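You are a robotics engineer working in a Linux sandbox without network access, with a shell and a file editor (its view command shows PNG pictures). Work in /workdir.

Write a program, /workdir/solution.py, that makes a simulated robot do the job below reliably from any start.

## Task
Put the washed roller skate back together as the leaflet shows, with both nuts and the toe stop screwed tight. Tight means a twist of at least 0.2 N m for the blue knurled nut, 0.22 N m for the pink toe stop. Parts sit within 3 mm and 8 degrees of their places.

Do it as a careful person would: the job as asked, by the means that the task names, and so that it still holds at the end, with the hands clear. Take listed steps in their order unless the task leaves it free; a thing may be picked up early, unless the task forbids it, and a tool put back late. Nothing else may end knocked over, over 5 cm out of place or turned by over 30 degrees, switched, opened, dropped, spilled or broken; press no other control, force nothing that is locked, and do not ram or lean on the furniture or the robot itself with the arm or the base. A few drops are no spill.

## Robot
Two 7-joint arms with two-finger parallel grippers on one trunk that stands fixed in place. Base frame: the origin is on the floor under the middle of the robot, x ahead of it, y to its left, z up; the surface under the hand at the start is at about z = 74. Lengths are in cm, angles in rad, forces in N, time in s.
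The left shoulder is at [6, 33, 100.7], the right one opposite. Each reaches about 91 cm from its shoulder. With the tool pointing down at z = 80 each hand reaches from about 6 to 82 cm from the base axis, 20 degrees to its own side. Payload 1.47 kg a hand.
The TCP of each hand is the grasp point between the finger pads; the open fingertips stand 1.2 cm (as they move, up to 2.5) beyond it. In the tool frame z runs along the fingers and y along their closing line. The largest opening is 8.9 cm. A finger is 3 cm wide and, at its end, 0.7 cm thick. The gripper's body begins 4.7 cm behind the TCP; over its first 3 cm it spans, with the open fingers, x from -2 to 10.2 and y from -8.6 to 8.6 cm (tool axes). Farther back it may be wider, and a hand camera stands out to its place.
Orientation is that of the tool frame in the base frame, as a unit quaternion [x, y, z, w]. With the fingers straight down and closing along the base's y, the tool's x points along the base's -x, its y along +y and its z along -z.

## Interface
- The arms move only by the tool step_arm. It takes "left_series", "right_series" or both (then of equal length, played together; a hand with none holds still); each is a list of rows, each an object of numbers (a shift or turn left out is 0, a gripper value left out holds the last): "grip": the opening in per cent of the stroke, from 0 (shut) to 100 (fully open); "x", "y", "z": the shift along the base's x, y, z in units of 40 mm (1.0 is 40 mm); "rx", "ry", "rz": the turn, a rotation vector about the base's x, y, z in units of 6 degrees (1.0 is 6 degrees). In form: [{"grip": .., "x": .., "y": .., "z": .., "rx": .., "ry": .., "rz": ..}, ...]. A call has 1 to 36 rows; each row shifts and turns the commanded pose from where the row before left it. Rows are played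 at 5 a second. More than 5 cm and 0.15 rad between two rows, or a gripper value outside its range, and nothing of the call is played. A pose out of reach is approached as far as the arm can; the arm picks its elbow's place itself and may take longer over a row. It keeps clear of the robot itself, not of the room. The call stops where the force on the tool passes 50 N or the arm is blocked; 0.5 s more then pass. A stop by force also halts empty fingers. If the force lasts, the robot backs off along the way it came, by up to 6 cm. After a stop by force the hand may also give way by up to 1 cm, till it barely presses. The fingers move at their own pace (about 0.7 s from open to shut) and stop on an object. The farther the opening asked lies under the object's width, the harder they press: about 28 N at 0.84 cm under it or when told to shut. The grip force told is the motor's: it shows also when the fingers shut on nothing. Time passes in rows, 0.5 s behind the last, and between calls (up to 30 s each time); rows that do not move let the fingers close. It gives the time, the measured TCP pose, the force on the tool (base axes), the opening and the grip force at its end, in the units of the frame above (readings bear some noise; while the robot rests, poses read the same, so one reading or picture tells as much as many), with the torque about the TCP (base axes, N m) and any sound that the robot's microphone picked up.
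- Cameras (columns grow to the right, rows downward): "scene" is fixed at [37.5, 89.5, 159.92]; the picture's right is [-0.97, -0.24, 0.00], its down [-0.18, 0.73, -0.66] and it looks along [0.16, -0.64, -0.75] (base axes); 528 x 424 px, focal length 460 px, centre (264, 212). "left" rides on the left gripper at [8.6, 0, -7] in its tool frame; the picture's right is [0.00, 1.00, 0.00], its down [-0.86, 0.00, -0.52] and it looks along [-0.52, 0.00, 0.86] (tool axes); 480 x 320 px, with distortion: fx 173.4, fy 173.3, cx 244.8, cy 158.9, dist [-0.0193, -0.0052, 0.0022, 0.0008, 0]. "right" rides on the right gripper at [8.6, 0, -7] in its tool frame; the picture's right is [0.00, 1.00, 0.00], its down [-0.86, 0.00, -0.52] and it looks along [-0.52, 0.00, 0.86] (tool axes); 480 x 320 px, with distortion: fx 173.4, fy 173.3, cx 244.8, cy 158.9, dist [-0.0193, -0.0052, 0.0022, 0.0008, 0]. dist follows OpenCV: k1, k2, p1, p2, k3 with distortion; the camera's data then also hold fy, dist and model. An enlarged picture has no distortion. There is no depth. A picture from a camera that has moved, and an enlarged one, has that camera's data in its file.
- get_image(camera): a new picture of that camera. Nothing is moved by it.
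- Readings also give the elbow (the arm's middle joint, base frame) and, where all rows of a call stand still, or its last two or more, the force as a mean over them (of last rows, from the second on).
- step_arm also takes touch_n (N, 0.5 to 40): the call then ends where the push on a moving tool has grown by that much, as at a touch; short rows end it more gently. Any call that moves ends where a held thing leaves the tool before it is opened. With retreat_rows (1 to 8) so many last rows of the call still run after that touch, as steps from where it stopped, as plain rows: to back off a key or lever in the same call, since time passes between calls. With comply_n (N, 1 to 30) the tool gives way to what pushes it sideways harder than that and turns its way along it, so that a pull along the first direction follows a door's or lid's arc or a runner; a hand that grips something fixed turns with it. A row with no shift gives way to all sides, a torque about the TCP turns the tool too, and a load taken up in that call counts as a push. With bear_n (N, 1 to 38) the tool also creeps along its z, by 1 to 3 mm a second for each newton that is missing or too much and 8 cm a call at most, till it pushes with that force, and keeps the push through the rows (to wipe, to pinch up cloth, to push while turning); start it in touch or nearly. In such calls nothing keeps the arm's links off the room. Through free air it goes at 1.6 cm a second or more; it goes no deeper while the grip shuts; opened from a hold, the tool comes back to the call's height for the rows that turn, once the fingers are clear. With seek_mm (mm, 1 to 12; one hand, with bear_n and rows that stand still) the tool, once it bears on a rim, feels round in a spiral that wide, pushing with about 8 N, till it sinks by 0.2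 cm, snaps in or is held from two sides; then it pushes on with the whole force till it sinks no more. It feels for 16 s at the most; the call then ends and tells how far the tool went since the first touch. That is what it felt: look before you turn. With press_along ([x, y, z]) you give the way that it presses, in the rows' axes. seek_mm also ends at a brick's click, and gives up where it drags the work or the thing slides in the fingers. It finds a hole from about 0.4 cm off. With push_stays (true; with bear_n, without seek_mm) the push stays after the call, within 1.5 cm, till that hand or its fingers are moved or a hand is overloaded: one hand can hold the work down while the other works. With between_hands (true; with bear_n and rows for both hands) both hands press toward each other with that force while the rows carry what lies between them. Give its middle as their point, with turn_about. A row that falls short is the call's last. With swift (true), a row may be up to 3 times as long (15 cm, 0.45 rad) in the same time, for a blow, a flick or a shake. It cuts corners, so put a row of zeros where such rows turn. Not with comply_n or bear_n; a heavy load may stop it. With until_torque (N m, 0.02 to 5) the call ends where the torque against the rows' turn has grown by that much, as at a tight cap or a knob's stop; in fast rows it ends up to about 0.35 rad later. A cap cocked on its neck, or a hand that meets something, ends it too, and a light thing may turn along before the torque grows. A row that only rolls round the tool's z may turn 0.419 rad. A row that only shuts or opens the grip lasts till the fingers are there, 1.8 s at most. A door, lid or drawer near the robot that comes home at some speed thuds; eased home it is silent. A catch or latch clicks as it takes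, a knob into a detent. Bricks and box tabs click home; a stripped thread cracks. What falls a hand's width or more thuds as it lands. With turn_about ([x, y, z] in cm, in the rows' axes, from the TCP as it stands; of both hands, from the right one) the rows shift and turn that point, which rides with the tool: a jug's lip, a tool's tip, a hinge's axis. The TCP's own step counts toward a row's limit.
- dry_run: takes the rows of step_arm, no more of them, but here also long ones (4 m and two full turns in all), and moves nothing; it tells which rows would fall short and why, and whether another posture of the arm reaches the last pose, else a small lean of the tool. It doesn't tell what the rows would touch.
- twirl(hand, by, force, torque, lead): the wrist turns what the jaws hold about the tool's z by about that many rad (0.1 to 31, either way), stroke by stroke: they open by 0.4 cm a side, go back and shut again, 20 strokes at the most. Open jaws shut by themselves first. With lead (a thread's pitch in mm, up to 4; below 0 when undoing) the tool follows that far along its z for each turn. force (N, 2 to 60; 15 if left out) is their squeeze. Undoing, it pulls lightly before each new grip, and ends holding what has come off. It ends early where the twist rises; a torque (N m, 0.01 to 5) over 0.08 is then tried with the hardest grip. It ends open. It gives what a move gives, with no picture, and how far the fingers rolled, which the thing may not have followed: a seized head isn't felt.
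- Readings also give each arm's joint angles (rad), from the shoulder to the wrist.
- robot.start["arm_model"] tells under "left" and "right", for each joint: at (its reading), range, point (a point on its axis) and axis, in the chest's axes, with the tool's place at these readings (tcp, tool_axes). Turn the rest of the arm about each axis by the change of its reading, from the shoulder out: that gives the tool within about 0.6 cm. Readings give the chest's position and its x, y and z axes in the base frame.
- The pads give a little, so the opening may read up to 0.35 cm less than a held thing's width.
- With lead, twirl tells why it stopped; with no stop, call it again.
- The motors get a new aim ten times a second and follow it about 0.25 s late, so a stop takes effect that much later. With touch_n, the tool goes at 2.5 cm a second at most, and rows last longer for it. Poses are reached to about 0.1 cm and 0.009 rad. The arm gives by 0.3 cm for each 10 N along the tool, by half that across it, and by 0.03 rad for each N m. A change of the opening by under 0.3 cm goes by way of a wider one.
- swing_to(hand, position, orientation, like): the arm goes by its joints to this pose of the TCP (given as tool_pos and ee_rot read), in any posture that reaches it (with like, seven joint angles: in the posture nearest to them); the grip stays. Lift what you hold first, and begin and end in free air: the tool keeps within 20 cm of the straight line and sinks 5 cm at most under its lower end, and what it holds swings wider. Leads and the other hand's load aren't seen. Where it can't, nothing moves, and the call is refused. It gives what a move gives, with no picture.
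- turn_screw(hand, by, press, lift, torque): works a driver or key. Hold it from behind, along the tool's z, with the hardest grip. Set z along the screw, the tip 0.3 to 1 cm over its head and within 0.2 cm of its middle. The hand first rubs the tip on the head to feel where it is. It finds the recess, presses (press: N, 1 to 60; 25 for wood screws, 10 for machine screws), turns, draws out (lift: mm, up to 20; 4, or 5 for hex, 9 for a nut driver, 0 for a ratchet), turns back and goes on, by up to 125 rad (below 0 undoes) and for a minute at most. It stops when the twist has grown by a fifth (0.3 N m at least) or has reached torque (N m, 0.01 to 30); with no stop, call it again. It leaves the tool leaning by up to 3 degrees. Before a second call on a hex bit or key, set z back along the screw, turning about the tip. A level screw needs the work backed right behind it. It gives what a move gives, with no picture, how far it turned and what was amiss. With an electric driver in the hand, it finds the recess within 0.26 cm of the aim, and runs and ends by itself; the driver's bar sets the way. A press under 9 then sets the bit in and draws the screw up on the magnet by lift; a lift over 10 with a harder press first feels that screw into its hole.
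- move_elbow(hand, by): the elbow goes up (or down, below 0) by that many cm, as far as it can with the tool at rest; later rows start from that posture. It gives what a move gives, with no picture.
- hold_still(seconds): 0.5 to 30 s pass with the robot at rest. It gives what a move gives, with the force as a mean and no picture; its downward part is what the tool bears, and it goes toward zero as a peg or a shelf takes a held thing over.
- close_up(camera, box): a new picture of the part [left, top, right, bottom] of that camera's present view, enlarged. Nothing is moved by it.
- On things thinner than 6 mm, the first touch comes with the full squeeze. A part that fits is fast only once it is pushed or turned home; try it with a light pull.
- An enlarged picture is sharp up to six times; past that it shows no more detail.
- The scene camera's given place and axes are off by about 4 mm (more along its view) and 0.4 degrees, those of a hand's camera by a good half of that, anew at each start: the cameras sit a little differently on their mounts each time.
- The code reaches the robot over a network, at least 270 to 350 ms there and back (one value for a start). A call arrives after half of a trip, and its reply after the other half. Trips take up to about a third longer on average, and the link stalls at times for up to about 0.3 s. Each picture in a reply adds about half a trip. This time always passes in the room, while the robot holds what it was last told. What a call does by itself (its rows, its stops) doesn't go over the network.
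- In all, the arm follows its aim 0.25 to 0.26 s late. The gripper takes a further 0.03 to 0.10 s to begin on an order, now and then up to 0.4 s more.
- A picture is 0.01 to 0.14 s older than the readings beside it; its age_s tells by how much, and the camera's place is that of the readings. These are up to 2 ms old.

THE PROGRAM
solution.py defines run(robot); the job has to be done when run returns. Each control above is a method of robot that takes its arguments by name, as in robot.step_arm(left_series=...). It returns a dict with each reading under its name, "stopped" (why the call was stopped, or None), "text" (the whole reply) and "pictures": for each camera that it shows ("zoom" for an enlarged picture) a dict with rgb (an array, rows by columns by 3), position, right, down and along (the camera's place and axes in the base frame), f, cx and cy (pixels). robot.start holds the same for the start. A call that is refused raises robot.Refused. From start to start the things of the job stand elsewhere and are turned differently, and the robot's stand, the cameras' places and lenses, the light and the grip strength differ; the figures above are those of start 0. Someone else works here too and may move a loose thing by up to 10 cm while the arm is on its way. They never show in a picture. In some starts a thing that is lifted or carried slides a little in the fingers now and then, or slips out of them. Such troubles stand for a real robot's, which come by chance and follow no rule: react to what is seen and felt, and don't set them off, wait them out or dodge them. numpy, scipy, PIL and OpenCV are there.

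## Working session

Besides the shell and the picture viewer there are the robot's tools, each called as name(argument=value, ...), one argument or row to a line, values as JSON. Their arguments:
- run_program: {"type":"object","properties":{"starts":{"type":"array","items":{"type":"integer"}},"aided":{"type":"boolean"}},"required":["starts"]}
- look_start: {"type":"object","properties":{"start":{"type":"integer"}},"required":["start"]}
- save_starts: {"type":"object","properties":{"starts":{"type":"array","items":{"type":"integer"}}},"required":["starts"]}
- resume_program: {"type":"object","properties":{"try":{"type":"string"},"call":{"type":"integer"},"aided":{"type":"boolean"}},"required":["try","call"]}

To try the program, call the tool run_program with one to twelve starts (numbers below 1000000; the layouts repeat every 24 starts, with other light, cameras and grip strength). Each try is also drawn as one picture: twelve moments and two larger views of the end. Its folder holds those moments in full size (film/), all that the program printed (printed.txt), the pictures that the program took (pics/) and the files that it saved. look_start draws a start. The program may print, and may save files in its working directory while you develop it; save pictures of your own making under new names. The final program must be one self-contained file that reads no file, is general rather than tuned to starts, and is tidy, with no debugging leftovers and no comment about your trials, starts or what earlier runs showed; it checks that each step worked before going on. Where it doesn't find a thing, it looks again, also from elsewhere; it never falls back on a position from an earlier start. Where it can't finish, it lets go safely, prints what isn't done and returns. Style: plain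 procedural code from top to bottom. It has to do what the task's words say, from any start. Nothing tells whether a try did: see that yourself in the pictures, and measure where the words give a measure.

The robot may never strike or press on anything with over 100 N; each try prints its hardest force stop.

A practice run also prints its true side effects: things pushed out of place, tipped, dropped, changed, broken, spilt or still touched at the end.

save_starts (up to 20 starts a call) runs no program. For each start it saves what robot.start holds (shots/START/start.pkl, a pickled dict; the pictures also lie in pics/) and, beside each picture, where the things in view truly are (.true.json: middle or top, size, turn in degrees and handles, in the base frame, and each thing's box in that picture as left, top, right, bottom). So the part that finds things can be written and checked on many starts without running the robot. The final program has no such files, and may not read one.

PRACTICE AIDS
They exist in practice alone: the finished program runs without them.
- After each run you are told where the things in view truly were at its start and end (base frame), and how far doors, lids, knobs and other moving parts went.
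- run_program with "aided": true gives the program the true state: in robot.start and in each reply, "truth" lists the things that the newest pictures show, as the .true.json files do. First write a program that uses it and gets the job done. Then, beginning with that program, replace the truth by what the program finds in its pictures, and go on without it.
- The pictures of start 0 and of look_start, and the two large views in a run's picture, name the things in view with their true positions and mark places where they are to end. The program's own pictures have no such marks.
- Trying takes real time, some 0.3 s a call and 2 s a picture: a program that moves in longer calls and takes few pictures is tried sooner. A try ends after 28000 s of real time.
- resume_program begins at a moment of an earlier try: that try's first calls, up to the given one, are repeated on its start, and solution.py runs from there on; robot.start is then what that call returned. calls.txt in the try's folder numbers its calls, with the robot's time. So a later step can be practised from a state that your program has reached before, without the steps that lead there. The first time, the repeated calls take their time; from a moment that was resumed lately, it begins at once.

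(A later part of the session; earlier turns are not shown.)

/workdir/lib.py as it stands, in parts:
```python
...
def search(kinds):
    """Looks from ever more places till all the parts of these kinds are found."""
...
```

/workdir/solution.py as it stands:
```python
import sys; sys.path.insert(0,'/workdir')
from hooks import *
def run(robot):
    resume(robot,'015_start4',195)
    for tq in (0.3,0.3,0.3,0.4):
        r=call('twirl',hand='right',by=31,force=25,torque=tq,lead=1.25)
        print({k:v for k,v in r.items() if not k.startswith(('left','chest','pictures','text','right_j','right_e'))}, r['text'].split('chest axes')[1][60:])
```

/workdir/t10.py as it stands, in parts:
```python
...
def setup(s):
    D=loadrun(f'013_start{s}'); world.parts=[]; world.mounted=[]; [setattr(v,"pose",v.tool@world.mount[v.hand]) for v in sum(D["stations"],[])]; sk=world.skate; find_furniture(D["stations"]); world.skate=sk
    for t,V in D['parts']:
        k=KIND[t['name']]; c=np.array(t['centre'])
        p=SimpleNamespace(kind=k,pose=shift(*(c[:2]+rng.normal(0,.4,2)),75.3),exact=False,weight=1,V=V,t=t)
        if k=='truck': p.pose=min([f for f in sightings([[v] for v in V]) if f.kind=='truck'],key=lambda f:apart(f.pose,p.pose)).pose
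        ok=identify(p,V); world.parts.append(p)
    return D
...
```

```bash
        for view in views)


def is_double(part):
    """Whether a part is one that is already known."""
    return (any(known is not part and known.exact and alike(known, part, 1.0) for known in world.parts)
            or any(norm((known.pose - part.pose)[:3, 3]) < 0.55 for known in world.mounted))


def inspect(spot):
    """Looks closely, from two sides, at the doubtful parts round a spot."""
    point = spot[:3, 3].copy()
    hand, views = nearer_hand(point), {}
    park(other(hand))
    near = [part for part in world.parts
            if not part.exact and apart(part.pose, spot) < 7 + size_of(part.kind)]
    for count, tool in enumerate(viewpoints(hand, point)):
        travel(hand, tool, STROKE)
        if count == 0 or not near:
            view = look(hand, point, 16)
            near += remember(sightings([[view]]) + (strays(view) if point[2] > SEAT_Z - 3 else []))
        for part in near:
            views.setdefault(id(part), []).append(look(hand, part.pose[:3, 3], size_of(part.kind)))
    note("inspect", point, hand, len(near))
    for part in near:
        pair = views.get(id(part), [])
        if norm(part.pose[:3, 3] - point) < 0.1 or len(pair) > 1 and well_shown(part, pair):
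            if not pair or not identify(part, pair) or is_double(part):
                forget(part)
''')
P
cat > src/60_plan.py <<'P'
# ---------------------------------------------------------------- planning grips

# Where a part is gripped, in its own frame, and how far the fingertips may go past that point.
HOLDS = {"washer": (0.0, (0.25, 0.1)), "barrel": (0.0, (0.35, 0.0)), "cone": (0.0, (0.3, 0.0)),
         "cup": (0.55, (0.4, 0.15)), "nut": (0.45, (0.6, 0.2)), "stop": (0.9, (1.0, 0.4))}
WHEEL_WIDTH = 2.92
THREADED = ("nut", "stop")
HOVER = 3.5
UPSIDE_DOWN = 2.1
TURNS = np.array([spin(k * np.pi / 12 * EZ) for k in range(24)])


def small_grips(kind, width):
    """The ways to hold a small part: the tool's pose on it, the tool's lean, and a merit."""
    height, bites = HOLDS[kind]
    return [(shift(z=height) @ spin(lean * EY) @ FINGERS_DOWN
             @ shift(aside, 0, bite - fingertip(width)),
             lean, 2 * (bite - bites[0]) - abs(lean) - 0.3 * abs(aside))
            for lean in np.radians(range(-60, 61, 10))
            for bite in bites for aside in (-0.9, -0.45, 0, 0.45, 0.9)]


def truck_grips(width):
    """The same for a truck. It is held by a wheel's faces or, just to move it, by its tread."""
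    found, tip = [], fingertip(width)
    for wheel, half in product((-WHEEL_Y, WHEEL_Y), (0, np.pi)):
        base = shift(y=wheel) @ spin(half * EZ)
        if width == WHEEL_WIDTH:
            for lean, aside in product(np.radians(range(-80, 81, 5)), (-1.0, 0, 1.0)):
                tool = base @ spin(lean * EY) @ FINGERS_DOWN @ shift(aside, 0, -tip - 0.85)
                found.append((tool, lean, 0.3 * half - 0.6 * abs(lean) - 0.8 * abs(aside)))
            continue
        for roll, lean in product(np.radians(range(-60, 61, 10)), np.radians(range(-40, 41, 10))):
            tool = (base @ spin(roll * EY) @ spin(np.pi / 2 * EZ) @ spin(lean * EY) @ FINGERS_DOWN
                    @ shift(z=1.3 - tip))
            found.append((tool, np.pi / 2, -0.6 * abs(lean) - 0.3 * abs(roll)))
    body = hand_balls(width + 1.3)
    room = hand_gaps(shift(z=200) @ np.array([grip[0] for grip in found]), body[body[:, 3] > 1],
                     blocks_of("truck", shift(z=200)))
    return [grip for grip, gap in zip(found, room) if gap > 0.2]


def rate_tools(hand, tools, width, spare, blocks, lift, back=0.0):
    """A merit for each tool pose by the room round it; -inf where it is blocked or out of reach.

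    The fingers open by spare. The hand comes down by lift and then along its fingers by back.
    """
    balls = np.vstack([hand_balls(width + spare), hand_balls(width + 0.3)[12:]])
    body = balls[balls[:, 3] > 1]
    merit = np.zeros(len(tools))
    wrists = tools[:, :3, 3] - WRIST * tools[:, :3, 2]
    alive = np.flatnonzero((norm(wrists - shoulder(hand), axis=1) < 73) & (tools[:, 2, 2] < -0.49))
    near = [item for item in blocks
            if norm(tools[:, :3, 3] - item.pose[:3, 3], axis=1).min() < 2 * norm(item.half) + 14]
    alive = alive[hand_gaps(tools[alive], balls, near) > 0.06]
    merit[alive] += 2 * np.minimum(hand_gaps(shift(z=0.6) @ tools[alive], balls, near), 0.6)
    least = np.full(len(tools), 2.0)
    for up, out in [(0, 0), (0, back / 2)] + [(z, back) for z in (0, 2, 4, 7, 10, 14)]:
        passing = shift(z=up) @ tools[alive] @ shift(z=-out)
        least[alive] = np.minimum(least[alive], hand_gaps(passing, body, near))
        alive = alive[(least[alive] > 0.4) & (hand_gaps(passing, balls, near) > 0.06)]
    if len(alive):
        joints, reached = solve_arm(hand, tools[alive], rounds=14)
        reached &= solve_arm(hand, shift(z=lift) @ tools[alive] @ shift(z=-back), joints, 5)[1]
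        room = gaps(*arm_balls(hand, joints), blocks)
        merit[alive] += 0.4 * least[alive] + 0.3 * np.minimum(room, 2.5) - 0.05 * abs(joints[:, 6])
        merit[alive] -= np.maximum(0, abs(joints[:, 6]) - 2.4) + 2 * np.maximum(0, 0.9 - joints[:, 3])
        alive = alive[reached & (room > 0.5)]
    for failed in world.setbacks[hand]:
        merit -= 1.5 * np.exp(-(((tools - failed) * [1, 1, 1, 0.2]) ** 2).sum((1, 2)))
    return np.where(np.isin(np.arange(len(tools)), alive), merit, -np.inf)


def same_poses(kind, pose):
    """The poses that make no difference to a part."""
    return pose[None] if kind == "truck" else pose @ TURNS


def best_tools(hand, poses, held, *room):
    """For each grip, the best tool pose and its merit over several poses of the part."""
    tools = poses @ inv(held)[:, None]
    merit = rate_tools(hand, tools.reshape(-1, 4, 4), *room).reshape(tools.shape[:2])
    best = np.arange(len(held)), merit.argmax(1)
    return tools[best], merit[best]


def rise_for(kind, goal):
    """How far above its place on the skate a part is when it first meets its pin or socket."""
    if kind == "cup":
        return half_height(kind) - goal[2, 3]
    top = STUD_TOP if goal[0, 3] == STUD_X else KINGPIN_TOP
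    return top - goal[2, 3] + (0.6 - RING_TOP[2] if kind == "truck" else half_height(kind))


def is_flipped(part):
    return part.kind != "truck" and tilt_of(part.pose) > UPSIDE_DOWN


def ways_to_take(part, width, blocks):
    """The grips that a hand can get on a part. One that is upside down counts as upright."""
    kind, poses, ways = part.kind, part.pose[None], []
    if kind != "truck":
        axes = [-part.pose[:3, 2] if is_flipped(part) else part.pose[:3, 2]]
        if kind in ("washer", "barrel") and tilt_of(part.pose) > 1.2:
            axes.append(-axes[0])
        poses = np.vstack([shift(*part.pose[:3, 3]) @ tipped(axis) @ spin(heading(axis) * EZ) @ TURNS
                           for axis in axes])
    grips, leans, merits = map(np.array, zip(*(truck_grips(width) if kind == "truck"
                                               else small_grips(kind, width))))
    for hand in HANDS:
        for spare, back, cost in ((1.3, HOVER, 0.0), (0.7, HOVER, 1.0), (0.7, 9.0, 1.3)):
            tools, merit = best_tools(hand, poses, inv(grips), width, spare, blocks, 1.0, back)
            ways += [SimpleNamespace(hand=hand, kind=kind, width=width, spare=spare, back=back,
                                     tool=tools[k], held=inv(grips[k]), lean=leans[k],
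                                     merit=merit[k] + merits[k] - cost)
                     for k in np.flatnonzero(np.isfinite(merit))]
            if (merit + merits).max() > 2.2:
                break
    return ways


def plans_for(ways, hand, ends, goal, bonus, lift, blocks):
    """Extends those of a hand's grips that can bring the part to one of these poses."""
    ways = [way for way in ways if way.hand == hand]
    if not ways:
        return []
    tools, merits = best_tools(hand, ends, np.array([way.held for way in ways]),
                               ways[0].width, 0.7, blocks, lift)
    return [SimpleNamespace(**{**vars(way), "goal": goal, "end": tool @ way.held,
                               "merit": way.merit + merit + bonus})
            for way, tool, merit in zip(ways, tools, merits) if np.isfinite(merit)]


def best_plan(plans):
    return max(plans, key=lambda plan: plan.merit, default=None)


def free_spots(part):
    """Roomy places on the table from which a hand that reaches the part's place can take it."""
    spots = np.array(list(product(range(32, 70, 2), range(-44, 45, 2), [TABLE_Z + 4])))
    spots = spots[inside(world.table, spots, -9)]
    room = np.full(len(spots), 4 + 1.3 * size_of(part.kind))
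    for item in obstacles(part):
        hull = cv2.convexHull(np.float32(corners(item)[:, :2]))
        margin = 6.0 if corners(item)[:, 2].max() > TABLE_Z + 9 else 0.0
        room = np.minimum(room, [-cv2.pointPolygonTest(hull, (x, y), True) - margin
                                 for x, y, _ in spots])
    takers = {nearer_hand((world.skate @ goal)[:3, 3]) for goal in open_places(places_of(part.kind))}
    strain = {hand: np.maximum(0, abs(norm((spots - shoulder(hand))[:, :2], axis=1) - 52) - 8)
              for hand in HANDS}
    merit = room - 0.4 * np.min([strain[hand] for hand in takers or HANDS], 0)
    merit -= 0.4 * strain[nearer_hand(part.pose[:3, 3])] + 0.01 * norm(spots - part.pose[:3, 3], axis=1)
    chosen = []
    for _ in range(3):
        chosen.append(spots[merit.argmax(), :2])
        merit[norm(spots[:, :2] - chosen[-1], axis=1) < 8] -= 3
    return chosen


def resting(kind, turn, spot):
    """The pose in which a part that is turned like this touches the table at a spot."""
    return shift(*spot, TABLE_Z - lowest_point(kind, turn)[2]) @ turn


def rest_tilts(part):
    """The tilts at which a part may be set down, each with a merit: the more upright the better."""
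    if part.kind == "truck":
        return [(-0.34, 0.0)]
    on_side = {"cone": 1.75, "stop": 1.52}.get(part.kind, 1.57)
    if is_flipped(part):
        tilts = [(np.pi - on_side, 0.0), (0.0, -9.0)]
    else:
        steady = {"cup": [0.0], "nut": [0.0, 0.2], "stop": [0.0, 0.2]}.get(part.kind, [0.0, 0.3, 0.6])
        tilts = [(tilt, -2.5 * tilt) for tilt in steady] + [(on_side, -9.0)] * int(tilt_of(part.pose) > 0.8)
    return tilts + [(-tilt, merit) for tilt, merit in tilts if tilt]


def plan_rest(part, ways):
    """The best way to set a part down in the open, or None."""
    blocks, plans = obstacles(part), []
    for spot in free_spots(part) if ways else ():
        for (tilt, merit), drop, hand in product(rest_tilts(part), (0.0, 0.4), HANDS):
            ends = shift(*spot, drop) @ TURNS @ resting(part.kind, spin(tilt * EY), (0, 0))
            plans += plans_for(ways, hand, ends, None, merit - 3 * drop, 3.0, blocks)
        if plans and best_plan(plans).merit > -3:
            break
    return best_plan(plans)


def grip_width(kind):
    return WHEEL_WIDTH if kind == "truck" else 2 * radius_of(kind)


def plan_move(part, goals):
    """How to take a part: to one of these places if that can be done in one go, else to a rest."""
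    kind, blocks, plans = part.kind, obstacles(part), []
    ways = ways_to_take(part, grip_width(kind), blocks)
    upright = [way for way in ways if abs(way.lean) < 0.6 and not is_flipped(part)]
    for hand, goal in product(HANDS, goals):
        ends = same_poses(kind, world.skate_for[hand] @ goal)
        plans += plans_for(upright, hand, ends, goal, 0.0, rise_for(kind, goal) + 1.0, blocks)
    plan = best_plan(plans) or plan_rest(part, ways)
    if plan is None and kind == "truck":
        return plan_rest(part, ways_to_take(part, 2 * WHEEL_RADIUS, blocks))
    return plan
P
cat > src/70_act.py <<'P'
# ---------------------------------------------------------------- handling the parts

THREAD_TRAVEL = 0.45
THREAD_PITCH_MM = 1.06
TIGHTENING_TORQUE = 0.33


def feel_to(hand, goal, force, step=0.3):
    """Moves slowly toward a pose; says if it met something."""
    return bool(glide(hand, goal, step, touch_n=force))


def lift(hand, rise):
    glide(hand, shift(z=rise) @ tool_of(hand), 1.0)


def carry(hand, kind=None, held=None):
    """Makes the route planning aware of what the hand holds."""
    pieces = blocks_of(kind, held) if kind else []
    world.load[hand] = np.reshape([[*item.pose[:3, 3], item.half.max()] for item in pieces], (-1, 4))


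def holding(plan):
    return (-0.6 < width_of(plan.hand) - plan.width < 0.3
            and world.reading[plan.hand + "_grip_force"] > 5)


def carried(plan):
    """The pose of the part in the fingers."""
    return tool_of(plan.hand) @ plan.held


def check_grip(plan):
    """Looks at the part in the fingers, and corrects the plan's record of how it is held."""
    kind = plan.kind
    if not holding(plan):
        raise Trouble("the %s is not between the fingers" % kind)
    view = look(plan.hand, carried(plan)[:3, 3], size_of(kind))
    pose = view.tool @ plan.held
    across, closing, along = view.tool[:3, :3].T
    ways = ALL_WAYS if kind == "truck" else np.array(
        [[*across, 0, 0, 0], [*closing, 0, 0, 0], [*along, 0, 0, 0], [0, 0, 0, *closing / 2]])
    free, merit = best_fit(kind, [pose], [view], ways, 0.4)
    if merit < 0.6:
        pads = view.tool @ shift(z=fingertip(plan.width) - 0.6)
        guesses = [shift(z=-sag) @ pads @ spin(turn * EY) @ inv(pads) @ pose
                   for sag in (-0.3, 0.0, 0.3, 0.6) for turn in np.linspace(-0.45, 0.45, 7)]
        free, merit = best_fit(kind, guesses, [view], ways, 0.3)
    level, agreement = best_fit(kind, [pose], [view], ways[:2], 0.15)
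    view.marks = [(kind, free)]
    note("in hand", kind, (inv(view.tool) @ free - plan.held)[:3, 3], np.degrees(rotvec_of(inv(view.tool) @ free @ inv(plan.held))).round(1), merit, "level", (inv(view.tool) @ level - plan.held)[:2, 3], agreement)
    if merit < 0.3:
        raise Trouble("the %s cannot be made out between the fingers" % kind)
    steady = kind != "truck" and agreement > merit - 0.15 and apart(level, pose) < 0.15
    plan.held = inv(view.tool) @ (level if steady else free)


def close_in(part, plan):
    """Brings the open fingers round a part, steering by the camera."""
    hand, kind = plan.hand, part.kind
    hidden = part.unseen is not None and apart(part.unseen, part.pose) < 0.3
    for back in (1.5, 0.0):
        view = look(hand, part.pose[:3, 3], size_of(kind))
        seen, merit = best_fit(kind, [part.pose], [view], ALL_WAYS[:2], 0.4)
        view.marks = [(kind, seen)]
        note("hover", seen[:2, 3] - part.pose[:2, 3], merit)
        if merit > 0.35:
            plan.tool, part.pose = seen @ inv(part.pose) @ plan.tool, seen
        elif not hidden:
            part.unseen = part.pose
            raise Trouble("the %s is not seen where it was" % kind)
        if feel_to(hand, plan.tool @ shift(z=-back), 4, 0.4):
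            note("touched", tool_of(hand)[:3, 3] - plan.tool[:3, 3])
            if norm((tool_of(hand) - plan.tool)[:3, 3]) > 0.35:
                raise Trouble("the fingers met something beside the %s" % kind)
            lift(hand, 0.1)


def pick(part, plan):
    hand = plan.hand
    park(other(hand))
    travel(hand, plan.tool @ shift(z=-plan.back), plan.width + plan.spare)
    try:
        close_in(part, plan)
        tool = look(hand, part.pose[:3, 3], size_of(part.kind)).tool
        between = plan.held[1, 3]
        plan.held = inv(tool) @ plan.tool @ plan.held
        plan.held[1, 3] = between
        set_grip(hand, 0)
        note("gripped", (inv(tool) @ plan.tool)[:3, 3], width_of(hand), world.reading[hand + "_grip_force"])
        if not holding(plan):
            raise Trouble("the fingers missed the %s" % part.kind)
    except Trouble:
        set_grip(hand, max(plan.width + plan.spare, width_of(hand)))
        glide(hand, plan.tool @ shift(z=-plan.back), 1.5)
        raise
    forget(part)
    lifted = shift(z=1.0) @ tool_of(hand)
    follow(hand, line(tool_of(hand), lifted, 0.5) + line(lifted, lifted @ shift(z=-plan.back), 1.2)[1:])
    carry(hand, part.kind, plan.held)
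    check_grip(plan)
    carry(hand, part.kind, plan.held)


def let_go(plan, rise):
    set_grip(plan.hand, max(plan.width, width_of(plan.hand)) + 0.7)
    carry(plan.hand)
    lift(plan.hand, rise)


def put_down(part, plan):
    """Sets the part in the fingers on the table, to be taken anew."""
    tool = plan.end @ inv(plan.held)
    travel(plan.hand, shift(z=3.0) @ tool)
    touched = feel_to(plan.hand, shift(z=-0.3) @ tool, 4)
    note("put down", touched, tool_of(plan.hand)[:3, 3] - tool[:3, 3])
    part.pose, part.exact, part.weight = carried(plan), False, 9.0
    world.parts.append(part)
    let_go(plan, 4.0)


def entry_of(kind):
    """The point of a part that first meets its pin or socket."""
    return RING_TOP - 0.6 * EZ if kind == "truck" else -half_height(kind) * EZ


def way_to_go(plan, pose):
    """What it takes to bring the part in the fingers to a pose: a shift of its entry, and a turn."""
    now, entry = carried(plan), entry_of(plan.kind)
    turn = rotvec_of(pose @ inv(now)) if plan.kind == "truck" else np.cross(now[:3, 2], pose[:3, 2])
    return place(pose, entry) - place(now, entry), turn


def line_up(plan, pose):
    """Brings the part in the fingers to a pose in free air, steering by the camera."""
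    for count in range(8):
        check_grip(plan)
        miss, turn = way_to_go(plan, pose)
        note("line up", miss, np.degrees(turn).round(1))
        if norm(miss[:2]) < 0.06 + 0.01 * count and abs(miss[2]) < 0.3 and norm(turn) < 0.025:
            return
        if norm(turn) > 0.35:
            break
        tool = tool_of(plan.hand)
        lever = place(carried(plan), entry_of(plan.kind)) - tool[:3, 3]
        glide(plan.hand, nudged(tool, np.r_[miss + lever - place(spin(turn), lever), turn]), 1.0)
    raise Trouble("the %s could not be lined up with its place" % plan.kind)


def insert(plan, depth):
    """Lowers the part onto its pin or into its socket; says if it came within depth of its place."""
    for _ in range(3):
        miss = way_to_go(plan, plan.end)[0]
        touched = feel_to(plan.hand, shift(z=miss[2] - 0.5) @ tool_of(plan.hand), 5, 0.2)
        miss = way_to_go(plan, plan.end)[0]
        note("down", touched, -miss)
        if -miss[2] < depth or not holding(plan):
            return True
        stopped = play(plan.hand, [row()] * 3, bear_n=8, seek_mm=3.5, press_along=[0, 0, -1])
        note("seek", -way_to_go(plan, plan.end)[0], stopped and stopped[28:50])
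        if norm(way_to_go(plan, plan.end)[0][:2]) > 0.6:
            break
    return False


def shows(view, kind, pose):
    """Whether a picture shows a part at a pose."""
    seen, merit = best_fit(kind, [pose], [view], ALL_WAYS if kind == "truck" else ALL_WAYS[:2], 0.3)
    colour = colour_share(kind, seen, [view])
    view.marks = [(kind, seen)]
    note("shows", kind, (seen - pose)[:3, 3], np.degrees(rotvec_of(seen @ inv(pose))).round(1), merit, colour)
    return (merit > 0.35 and merit + 0.5 * colour > 0.6 and norm((seen - pose)[:3, 3]) < 0.4
            and norm(rotvec_of(seen @ inv(pose))) < 0.12)


def check_seated(hand, kind, goal):
    """Makes sure that a part is at this place on the skate, if need be from further sides."""
    pose = world.skate_for[hand] @ goal
    if shows(look(hand, pose[:3, 3], size_of(kind)), kind, pose):
        return
    for tool in viewpoints(hand, pose[:3, 3]):
        travel(hand, tool, STROKE)
        if not shows(look(hand, pose[:3, 3], size_of(kind)), kind, pose):
            raise Trouble("the %s is not seen in its place" % kind)


def loose_place(kind, goal):
    """Where a part comes to rest when it is just put on."""
    return shift(z=THREAD_TRAVEL * (kind in THREADED)) @ goal


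def mount(plan):
    """Puts the part in the fingers on the skate and lets go of it."""
    rise, rest = rise_for(plan.kind, plan.goal), loose_place(plan.kind, plan.goal)
    travel(plan.hand, shift(z=rise + 1.2) @ plan.end @ inv(plan.held))
    for _ in range(3):
        line_up(plan, shift(z=rise + 0.6) @ plan.end)
        if insert(plan, 0.45 + rest[2, 3] - plan.goal[2, 3]):
            let_go(plan, rise + 1.0 + way_to_go(plan, plan.end)[0][2])
            check_seated(plan.hand, plan.kind, rest)
            return
        lift(plan.hand, rise + 0.8 + way_to_go(plan, plan.end)[0][2])
    raise Trouble("the %s does not go into its place" % plan.kind)


def centre_on(hand, kind, goal, rise):
    """Brings the open fingers round a threaded part that stands this far above its place."""
    pose = world.skate_for[hand] @ goal
    grip = pose[:3, 3] + (rise + 0.15 + fingertip(grip_width(kind))) * EZ
    for count in range(6):
        tool = look(hand, pose[:3, 3], size_of(kind)).tool
        aim = shift(*grip) @ spin(heading(tool[:3, 0]) * EZ) @ FINGERS_DOWN
        note("centre", (aim - tool)[:3, 3])
        if norm((aim - tool)[:3, 3]) < 0.1 + 0.02 * count:
            return
        feel_to(hand, aim, 5, 0.4)
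    raise Trouble("the fingers could not be set round the %s" % kind)


def screw_tight(kind, goal):
    """Turns a part that sits on its thread till it is tight."""
    hand = nearer_hand((world.skate @ goal)[:3, 3])
    park(other(hand))
    above = (world.skate_for[hand] @ goal)[:3, 3] + (half_height(kind) + 3.8) * EZ
    at_hand = norm(tool_of(hand)[:3, 3] - above) < 6 and abs(joints_of(hand)[6]) < 2.5
    yaw = heading(tool_of(hand)[:3, 0] if at_hand else above - shoulder(hand))
    travel(hand, shift(*above) @ spin(yaw * EZ) @ FINGERS_DOWN, grip_width(kind) + 1.0)
    rolled, tight = 0.0, False
    for _ in range(6):
        centre_on(hand, kind, goal, max(0.1, THREAD_TRAVEL - rolled * THREAD_PITCH_MM / (20 * np.pi)))
        reply = call("twirl", hand=hand, by=13, force=25, torque=TIGHTENING_TORQUE,
                     lead=THREAD_PITCH_MM)
        rolled += reply.get("fingers rolled", 0.0)
        note("twirl", rolled, reply["stopped"], tool_of(hand)[:3, 3] - (world.skate_for[hand] @ goal)[:3, 3], width_of(hand))
        tight = "rose to the torque" in (reply["stopped"] or "")
        if tight:
            break
    lift(hand, 2.5)
    if not tight:
        raise Trouble("the %s does not come tight" % kind)
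    check_seated(hand, kind, goal)


def recover(part, plan):
    """Frees the hand after a mishap, and notes where the part has to be looked for."""
    hand = plan.hand
    part.exact, part.weight, part.failures = False, 9.0, part.failures + 1
    if any(known is part for known in world.parts):
        world.setbacks[hand].append(plan.tool)
        for known in world.parts:
            known.exact &= bool(apart(known.pose, part.pose) > 3 + size_of(known.kind))
        return
    for _ in range(2):
        if holding(plan):
            world.setbacks[hand].append(plan.end @ inv(plan.held))
            follow(hand, climb(hand, tool_of(hand), tool_of(hand)[2, 3] + 6))
            rest = plan_rest(sighting(part.kind, shift(*part.pose[:3, 3]) @ tipped(EX), 0), [plan])
            with suppress(Trouble):
                if rest:
                    put_down(part, rest)
                    return
    if holding(plan):
        with suppress(Trouble):
            travel(hand, plan.tool @ shift(z=-plan.back))
            feel_to(hand, plan.tool, 4)
    part.pose = carried(plan)
    over_skate = inside(block(world.skate @ shift(1.5), (13, 4.5, 0)), part.pose[:3, 3], 1.0)
    part.pose[2, 3] = SEAT_Z if over_skate and part.pose[2, 3] > SEAT_Z - 2 else BOARD_Z + 0.3
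    if plan.goal is not None and apart(part.pose, plan.end) < 0.8:
        part.pose = world.skate @ loose_place(part.kind, plan.goal)
    world.parts.append(part)
    let_go(plan, 4.0)
P
cat > src/80_steps.py <<'P'
# ---------------------------------------------------------------- the job

FIRST_STATIONS = [(45, 30), (72, 23), (72, -17), (45, -20)]
MORE_STATIONS = [(38, -3), (42, -45), (74, -38), (70, 3), (74, 45), (42, 50)]


def learn_the_place():
    """Finds the furniture and the skate, sets the cameras right, and notes what may be parts."""
    stations = []
    for spots in (FIRST_STATIONS, MORE_STATIONS[::2], MORE_STATIONS[1::2]):
        world.skate_for = {}
        stations += tour(spots)
        if find_furniture(stations) and all(calibrate(hand) for hand in HANDS[::-1]):
            for view in sum(stations, []):
                view.pose = view.tool @ world.mount[view.hand]
            if find_furniture(stations):
                world.skate = world.skate_for["left"]
                world.parts = sightings(stations)
                return
    world.skate_for = {}
    raise Trouble("the skate and its surroundings were not made out")


def missing(kind):
    known = [part for part in world.parts if part.kind == kind and part.exact and part.failures < 4]
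    return len(open_places(places_of(kind))) > len(known)


def confirm(kinds, weight=0.0):
    """Inspects the sightings of more than this weight till no part of these kinds is missing."""
    for _ in range(8 + 2 * len(kinds)):
        wanted = {like for kind in kinds if missing(kind) for like in lookalikes(kind)}
        likely = [part for part in world.parts
                  if part.kind in wanted and not part.exact and part.weight > weight]
        if likely:
            inspect(max(likely, key=lambda part: min(part.weight, 0.5) + part.pose[1, 3] / 1e3).pose)
    return not any(missing(kind) for kind in kinds)


def search(kinds):
    """Looks from ever more places till all the parts of these kinds are found."""
    for station in MORE_STATIONS:
        if confirm(kinds):
            return
        note("SEARCH", [kind for kind in kinds if missing(kind)], station)
        remember(sightings(tour([station])))
    ground = TABLE_Z + 1.3 - SEAT_Z
    for spot in ((7, 0, 0), (-6, 0, 0), (12, 0, ground), (4, 6, ground), (4, -6, ground),
                 (-6, 6, ground), (-6, -6, ground), (-14, 0, ground)):
        if confirm(kinds):
            return
        note("SEARCH", [kind for kind in kinds if missing(kind)], spot)
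        inspect(world.skate @ shift(*spot))
    confirm(kinds)


def take_stock():
    kinds = SMALL_PARTS + ("truck",)
    confirm(kinds, 0.3)
    search(kinds)


def from_skate(part):
    """How far a part lies from the skate's middle line."""
    along, across, _ = place(inv(world.skate), part.pose[:3, 3])
    return np.hypot(max(0.0, abs(along) - SOCKET_X), across)


def carry_out(part, plan):
    note("PLAN", part.kind, part.pose[:3, 3], round(np.degrees(tilt_of(part.pose))), plan.hand, round(np.degrees(plan.lean)), plan.held[:3, 3], plan.width, plan.spare, plan.back, plan.merit, plan.end[:3, 3], round(np.degrees(tilt_of(plan.end))))
    try:
        pick(part, plan)
        if plan.goal is None:
            put_down(part, plan)
        else:
            mount(plan)
    except Trouble as trouble:
        note("TROUBLE", trouble)
        recover(part, plan)
        raise


def make_room(part):
    """Moves a neighbour away from a part that no hand can get at."""
    part.failures += 1
    for neighbour in sorted(world.parts, key=lambda known: apart(known.pose, part.pose)):
        if (neighbour is not part and neighbour.exact
                and apart(neighbour.pose, part.pose) < 3 + size_of(part.kind) + size_of(neighbour.kind)):
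            plan = plan_move(neighbour, [])
            if plan:
                return carry_out(neighbour, plan)
    part.exact = False
    raise Trouble("no hand can get at the %s" % part.kind)


def clear_ground():
    """Moves the parts into the open that the trucks' wheels would put out of reach."""
    wheels = [item for goal in places_of("truck") for item in blocks_of("truck", world.skate @ goal)]
    for part in list(world.parts):
        if part.exact and part.kind != "truck" and from_skate(part) < 22:
            ways = ways_to_take(part, grip_width(part.kind), obstacles(part) + wheels)
            plan = None if ways and best_plan(ways).merit > 0.8 else plan_move(part, [])
            if plan:
                carry_out(part, plan)


def fill_a_place(kind, goals):
    """Brings one part a move nearer to being fixed at one of these places."""
    search([kind])
    known = [part for part in world.parts if part.kind == kind and part.exact]
    if not known:
        raise Trouble("no %s was found" % kind)
    part = min(known, key=lambda part: from_skate(part) + 30 * max(0, part.failures - 1))
    goal = next((goal for goal in goals if tilt_of(part.pose) < 0.2
                 and norm((world.skate @ goal - part.pose)[:3, 3] * [1, 1, 0.4]) < 0.4), None)
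    if goal is None:
        plan = plan_move(part, goals)
        if plan is None:
            return make_room(part)
        carry_out(part, plan)
        goal = plan.goal
    if goal is not None:
        forget(part)
        part.goal, part.pose = goal, world.skate @ goal
        if kind in THREADED:
            persist(3, screw_tight, kind, goal)
        world.mounted.append(part)
        note("MOUNTED", kind)


def do_step(kind, goals):
    for _ in range(5 * len(goals)):
        if open_places(goals):
            fill_a_place(kind, open_places(goals))
    if open_places(goals):
        raise Trouble("the %s could not be brought to its place" % kind)


def persist(tries, action, *arguments):
    """Carries out an action, and takes it up again after a mishap."""
    for left in reversed(range(tries)):
        try:
            return action(*arguments)
        except Trouble as trouble:
            note("RETRY", action.__name__, trouble)
            if not left:
                raise
            print("Trying again:", trouble)
P
python3 - <<'P'
import sys; sys.path.insert(0,'/workdir')
from ed import *
sub(10,'from contextlib import suppress\n','from contextlib import suppress\nfrom itertools import product\n')
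sub(90,'''    world.skate_for = {}
''','''    world.setbacks = {hand: [] for hand in HANDS}
    world.skate_for = {}
''')
open('/workdir/src/90_run.py','a').write('''

def run(robot):
    begin(robot)
    try:
        persist(2, learn_the_place)
        persist(3, take_stock)
        for _, kind, goals in STEPS:
            if kind == "truck":
                persist(6, clear_ground)
            persist(9, do_step, kind, goals)
        print("The skate is put together, with the nuts and the toe stop tight.")
    except Trouble as trouble:
        print("Stopped because", trouble)
        print("Not done:", ", ".join(name for name, _, goals in STEPS if open_places(goals)))
    for hand in HANDS:
        with suppress(Trouble):
            park(hand)
''')
s=open('/workdir/hooks.py').read()
s=s.replace("_m=lib.move_one\ndef move_one(kind,goals):","_m=lib.fill_a_place\ndef fill_a_place(kind,goals):").replace("lib.move_one=move_one","lib.fill_a_place=fill_a_place")
s=s.replace("    r=_c(name,**a)\n","    r=_c(name,**a)\n    if r.get('truth') and name=='close_up': TRUTH.append((len(LOG),r['truth']))\n")
s=s.replace("    out['log']=","    out['truth']=TRUTH; out['log']=")
s+='''
def finale():
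    try:
        T=world.robot.get_image(camera='scene').get('truth') or []
        json.dump(T,open('end.json','w'))
    except Exception as e: note('finale',e)
def guarded(f,*a):
    import traceback,builtins
    lib.print=lambda *w: note('PRINT',*w) if not str(w[0]).startswith('Trying') else 0
    try: f(*a)
    except Exception: note('CRASH',traceback.format_exc()[-900:])
    finale(); dump()
def rest_of_job():
    try:
        for _, kind, goals in STEPS:
            if kind=='truck' and open_places(goals): persist(6, clear_ground)
            persist(9, do_step, kind, goals)
    except Trouble as t: note('PRINT stopped',t)
    for h in HANDS: park(h)
'''
open('/workdir/hooks.py','w').write(s)
P
cat > dev_solution.py <<'P'
import sys; sys.path.insert(0,'/workdir')
import hooks, lib
def run(robot):
    hooks.guarded(lib.run, robot)
P
./build.sh && python3 -m pyflakes lib.py 2>&1 | head; cat > t9.py <<'P'
from t10 import *
RUNS=[0,4,7,9,10,11,13,15,18,21,23]
lib.note=lambda *w:0
for s in ([int(a) for a in sys.argv[2:]] or RUNS[int(sys.argv[1])::2]):
    D=setup(s); msg=[]; world.setbacks={h:[] for h in HANDS}
    for p in world.parts:
        p.failures=0
        if not p.exact: msg.append(f'BAD {p.t}')
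    msg.append(('mincol',min((round(colour_share(p.kind,p.pose,p.V),2),p.kind) for p in world.parts),min((round(support(p.kind,p.pose,p.V),2),p.kind) for p in world.parts)))
    t0=time.time()
    def carry_out(part,pl):
        kind=part.kind
        if abs(pl.lean)>.4 or pl.goal is None: msg.append(f"{kind}:{pl.hand[0]}{np.degrees(pl.lean):.0f}"+('>rest' if pl.goal is None else ''))
        if pl.goal is None:
            e=pl.end
            part.pose=e if kind=='truck' else e@spin(np.pi*EX) if tilt_of(part.pose)>2.1 else e if tilt_of(e)>1 else resting(kind,np.eye(4),e[:2,3])
    lib.carry_out=carry_out; lib.search=lambda k:0; lib.screw_tight=lambda *a:0; lib.fill_a_place=hooks_m=__import__('hooks')._m
    for name,kind,goals in STEPS:
        try:
            if kind=='truck': clear_ground()
            do_step(kind,goals)
        except Trouble as t: msg.append(f'FAIL {t}')
    print(s,round(time.time()-t0),fmt(msg),flush=True)
P
(python3 t9.py 0 & python3 t9.py 1; wait) 2>&1 | tail -30
```

```text
python3.13: No module named pyflakes
Still running in the background as job /tmp/bash_jobs.1000/d8036ab2fa36 (pid 3309).
```

```bash
cat /tmp/bash_jobs.1000/d8036ab2fa36/stdout | cut -c1-400; nproc; echo $OMP_NUM_THREADS $OPENBLAS_NUM_THREADS
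```

```text
python3.13: No module named pyflakes
0 83 mincol 0.48 truck 0.59 nut cup:l-30 nut:r-30
4 102 mincol 0.43 truck 0.63 washer nut:r30 nut:r-30
7 90 mincol 0.46 washer 0.65 nut cone:r-50>rest truck:l-25 nut:l40>rest
9 114 mincol 0.45 truck 0.58 washer nut:r-50>rest
10 66 mincol 0.47 truck 0.59 stop stop:l30 nut:r-30
11 95 mincol 0.44 truck 0.35 cup
13 97 mincol 0.45 truck 0.66 truck stop:r30 cone:l40>rest cone:r-50>rest cone:r50>rest
15 112 mincol 0.44 truck 0.63 cup nut:l0>rest nut:r-30
18 90 mincol 0.49 washer 0.59 washer cup:l30
23 84 mincol 0.45 truck 0.66 washer
21 113 mincol 0.46 truck 0.61 washer stop:r-30 cone:r30>rest cone:r-50>rest nut:l40>rest
2
```

```bash
cd /workdir && cp dev_solution.py solution.py
cat > rep.py <<'P'
import sys,glob,json,re,os
import numpy as np
for d in sorted(glob.glob(f'/workdir/runs/{sys.argv[1]}_start*'),key=lambda d:int(d.split('start')[1])):
    L=open(d+'/log.txt').read().splitlines()
    print(d.split('/')[-1],'t',L[-1].split()[0],'mounted',sum('MOUNTED' in l for l in L),'seeks',sum(' seek ' in l for l in L),'rests',sum('put down' in l for l in L),'search',sum('SEARCH' in l for l in L),'twirl',[l.split()[3] for l in L if 'twirl' in l and 'rose' in l])
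    for l in L:
        if re.search('RETRY|CRASH|PRINT (Stop|Not|stop)',l): print('    ',l[:900 if 'CRASH' in l else 130].replace('RETRY ','').replace('do_step ',''))
P
```

```text
(no output)
```

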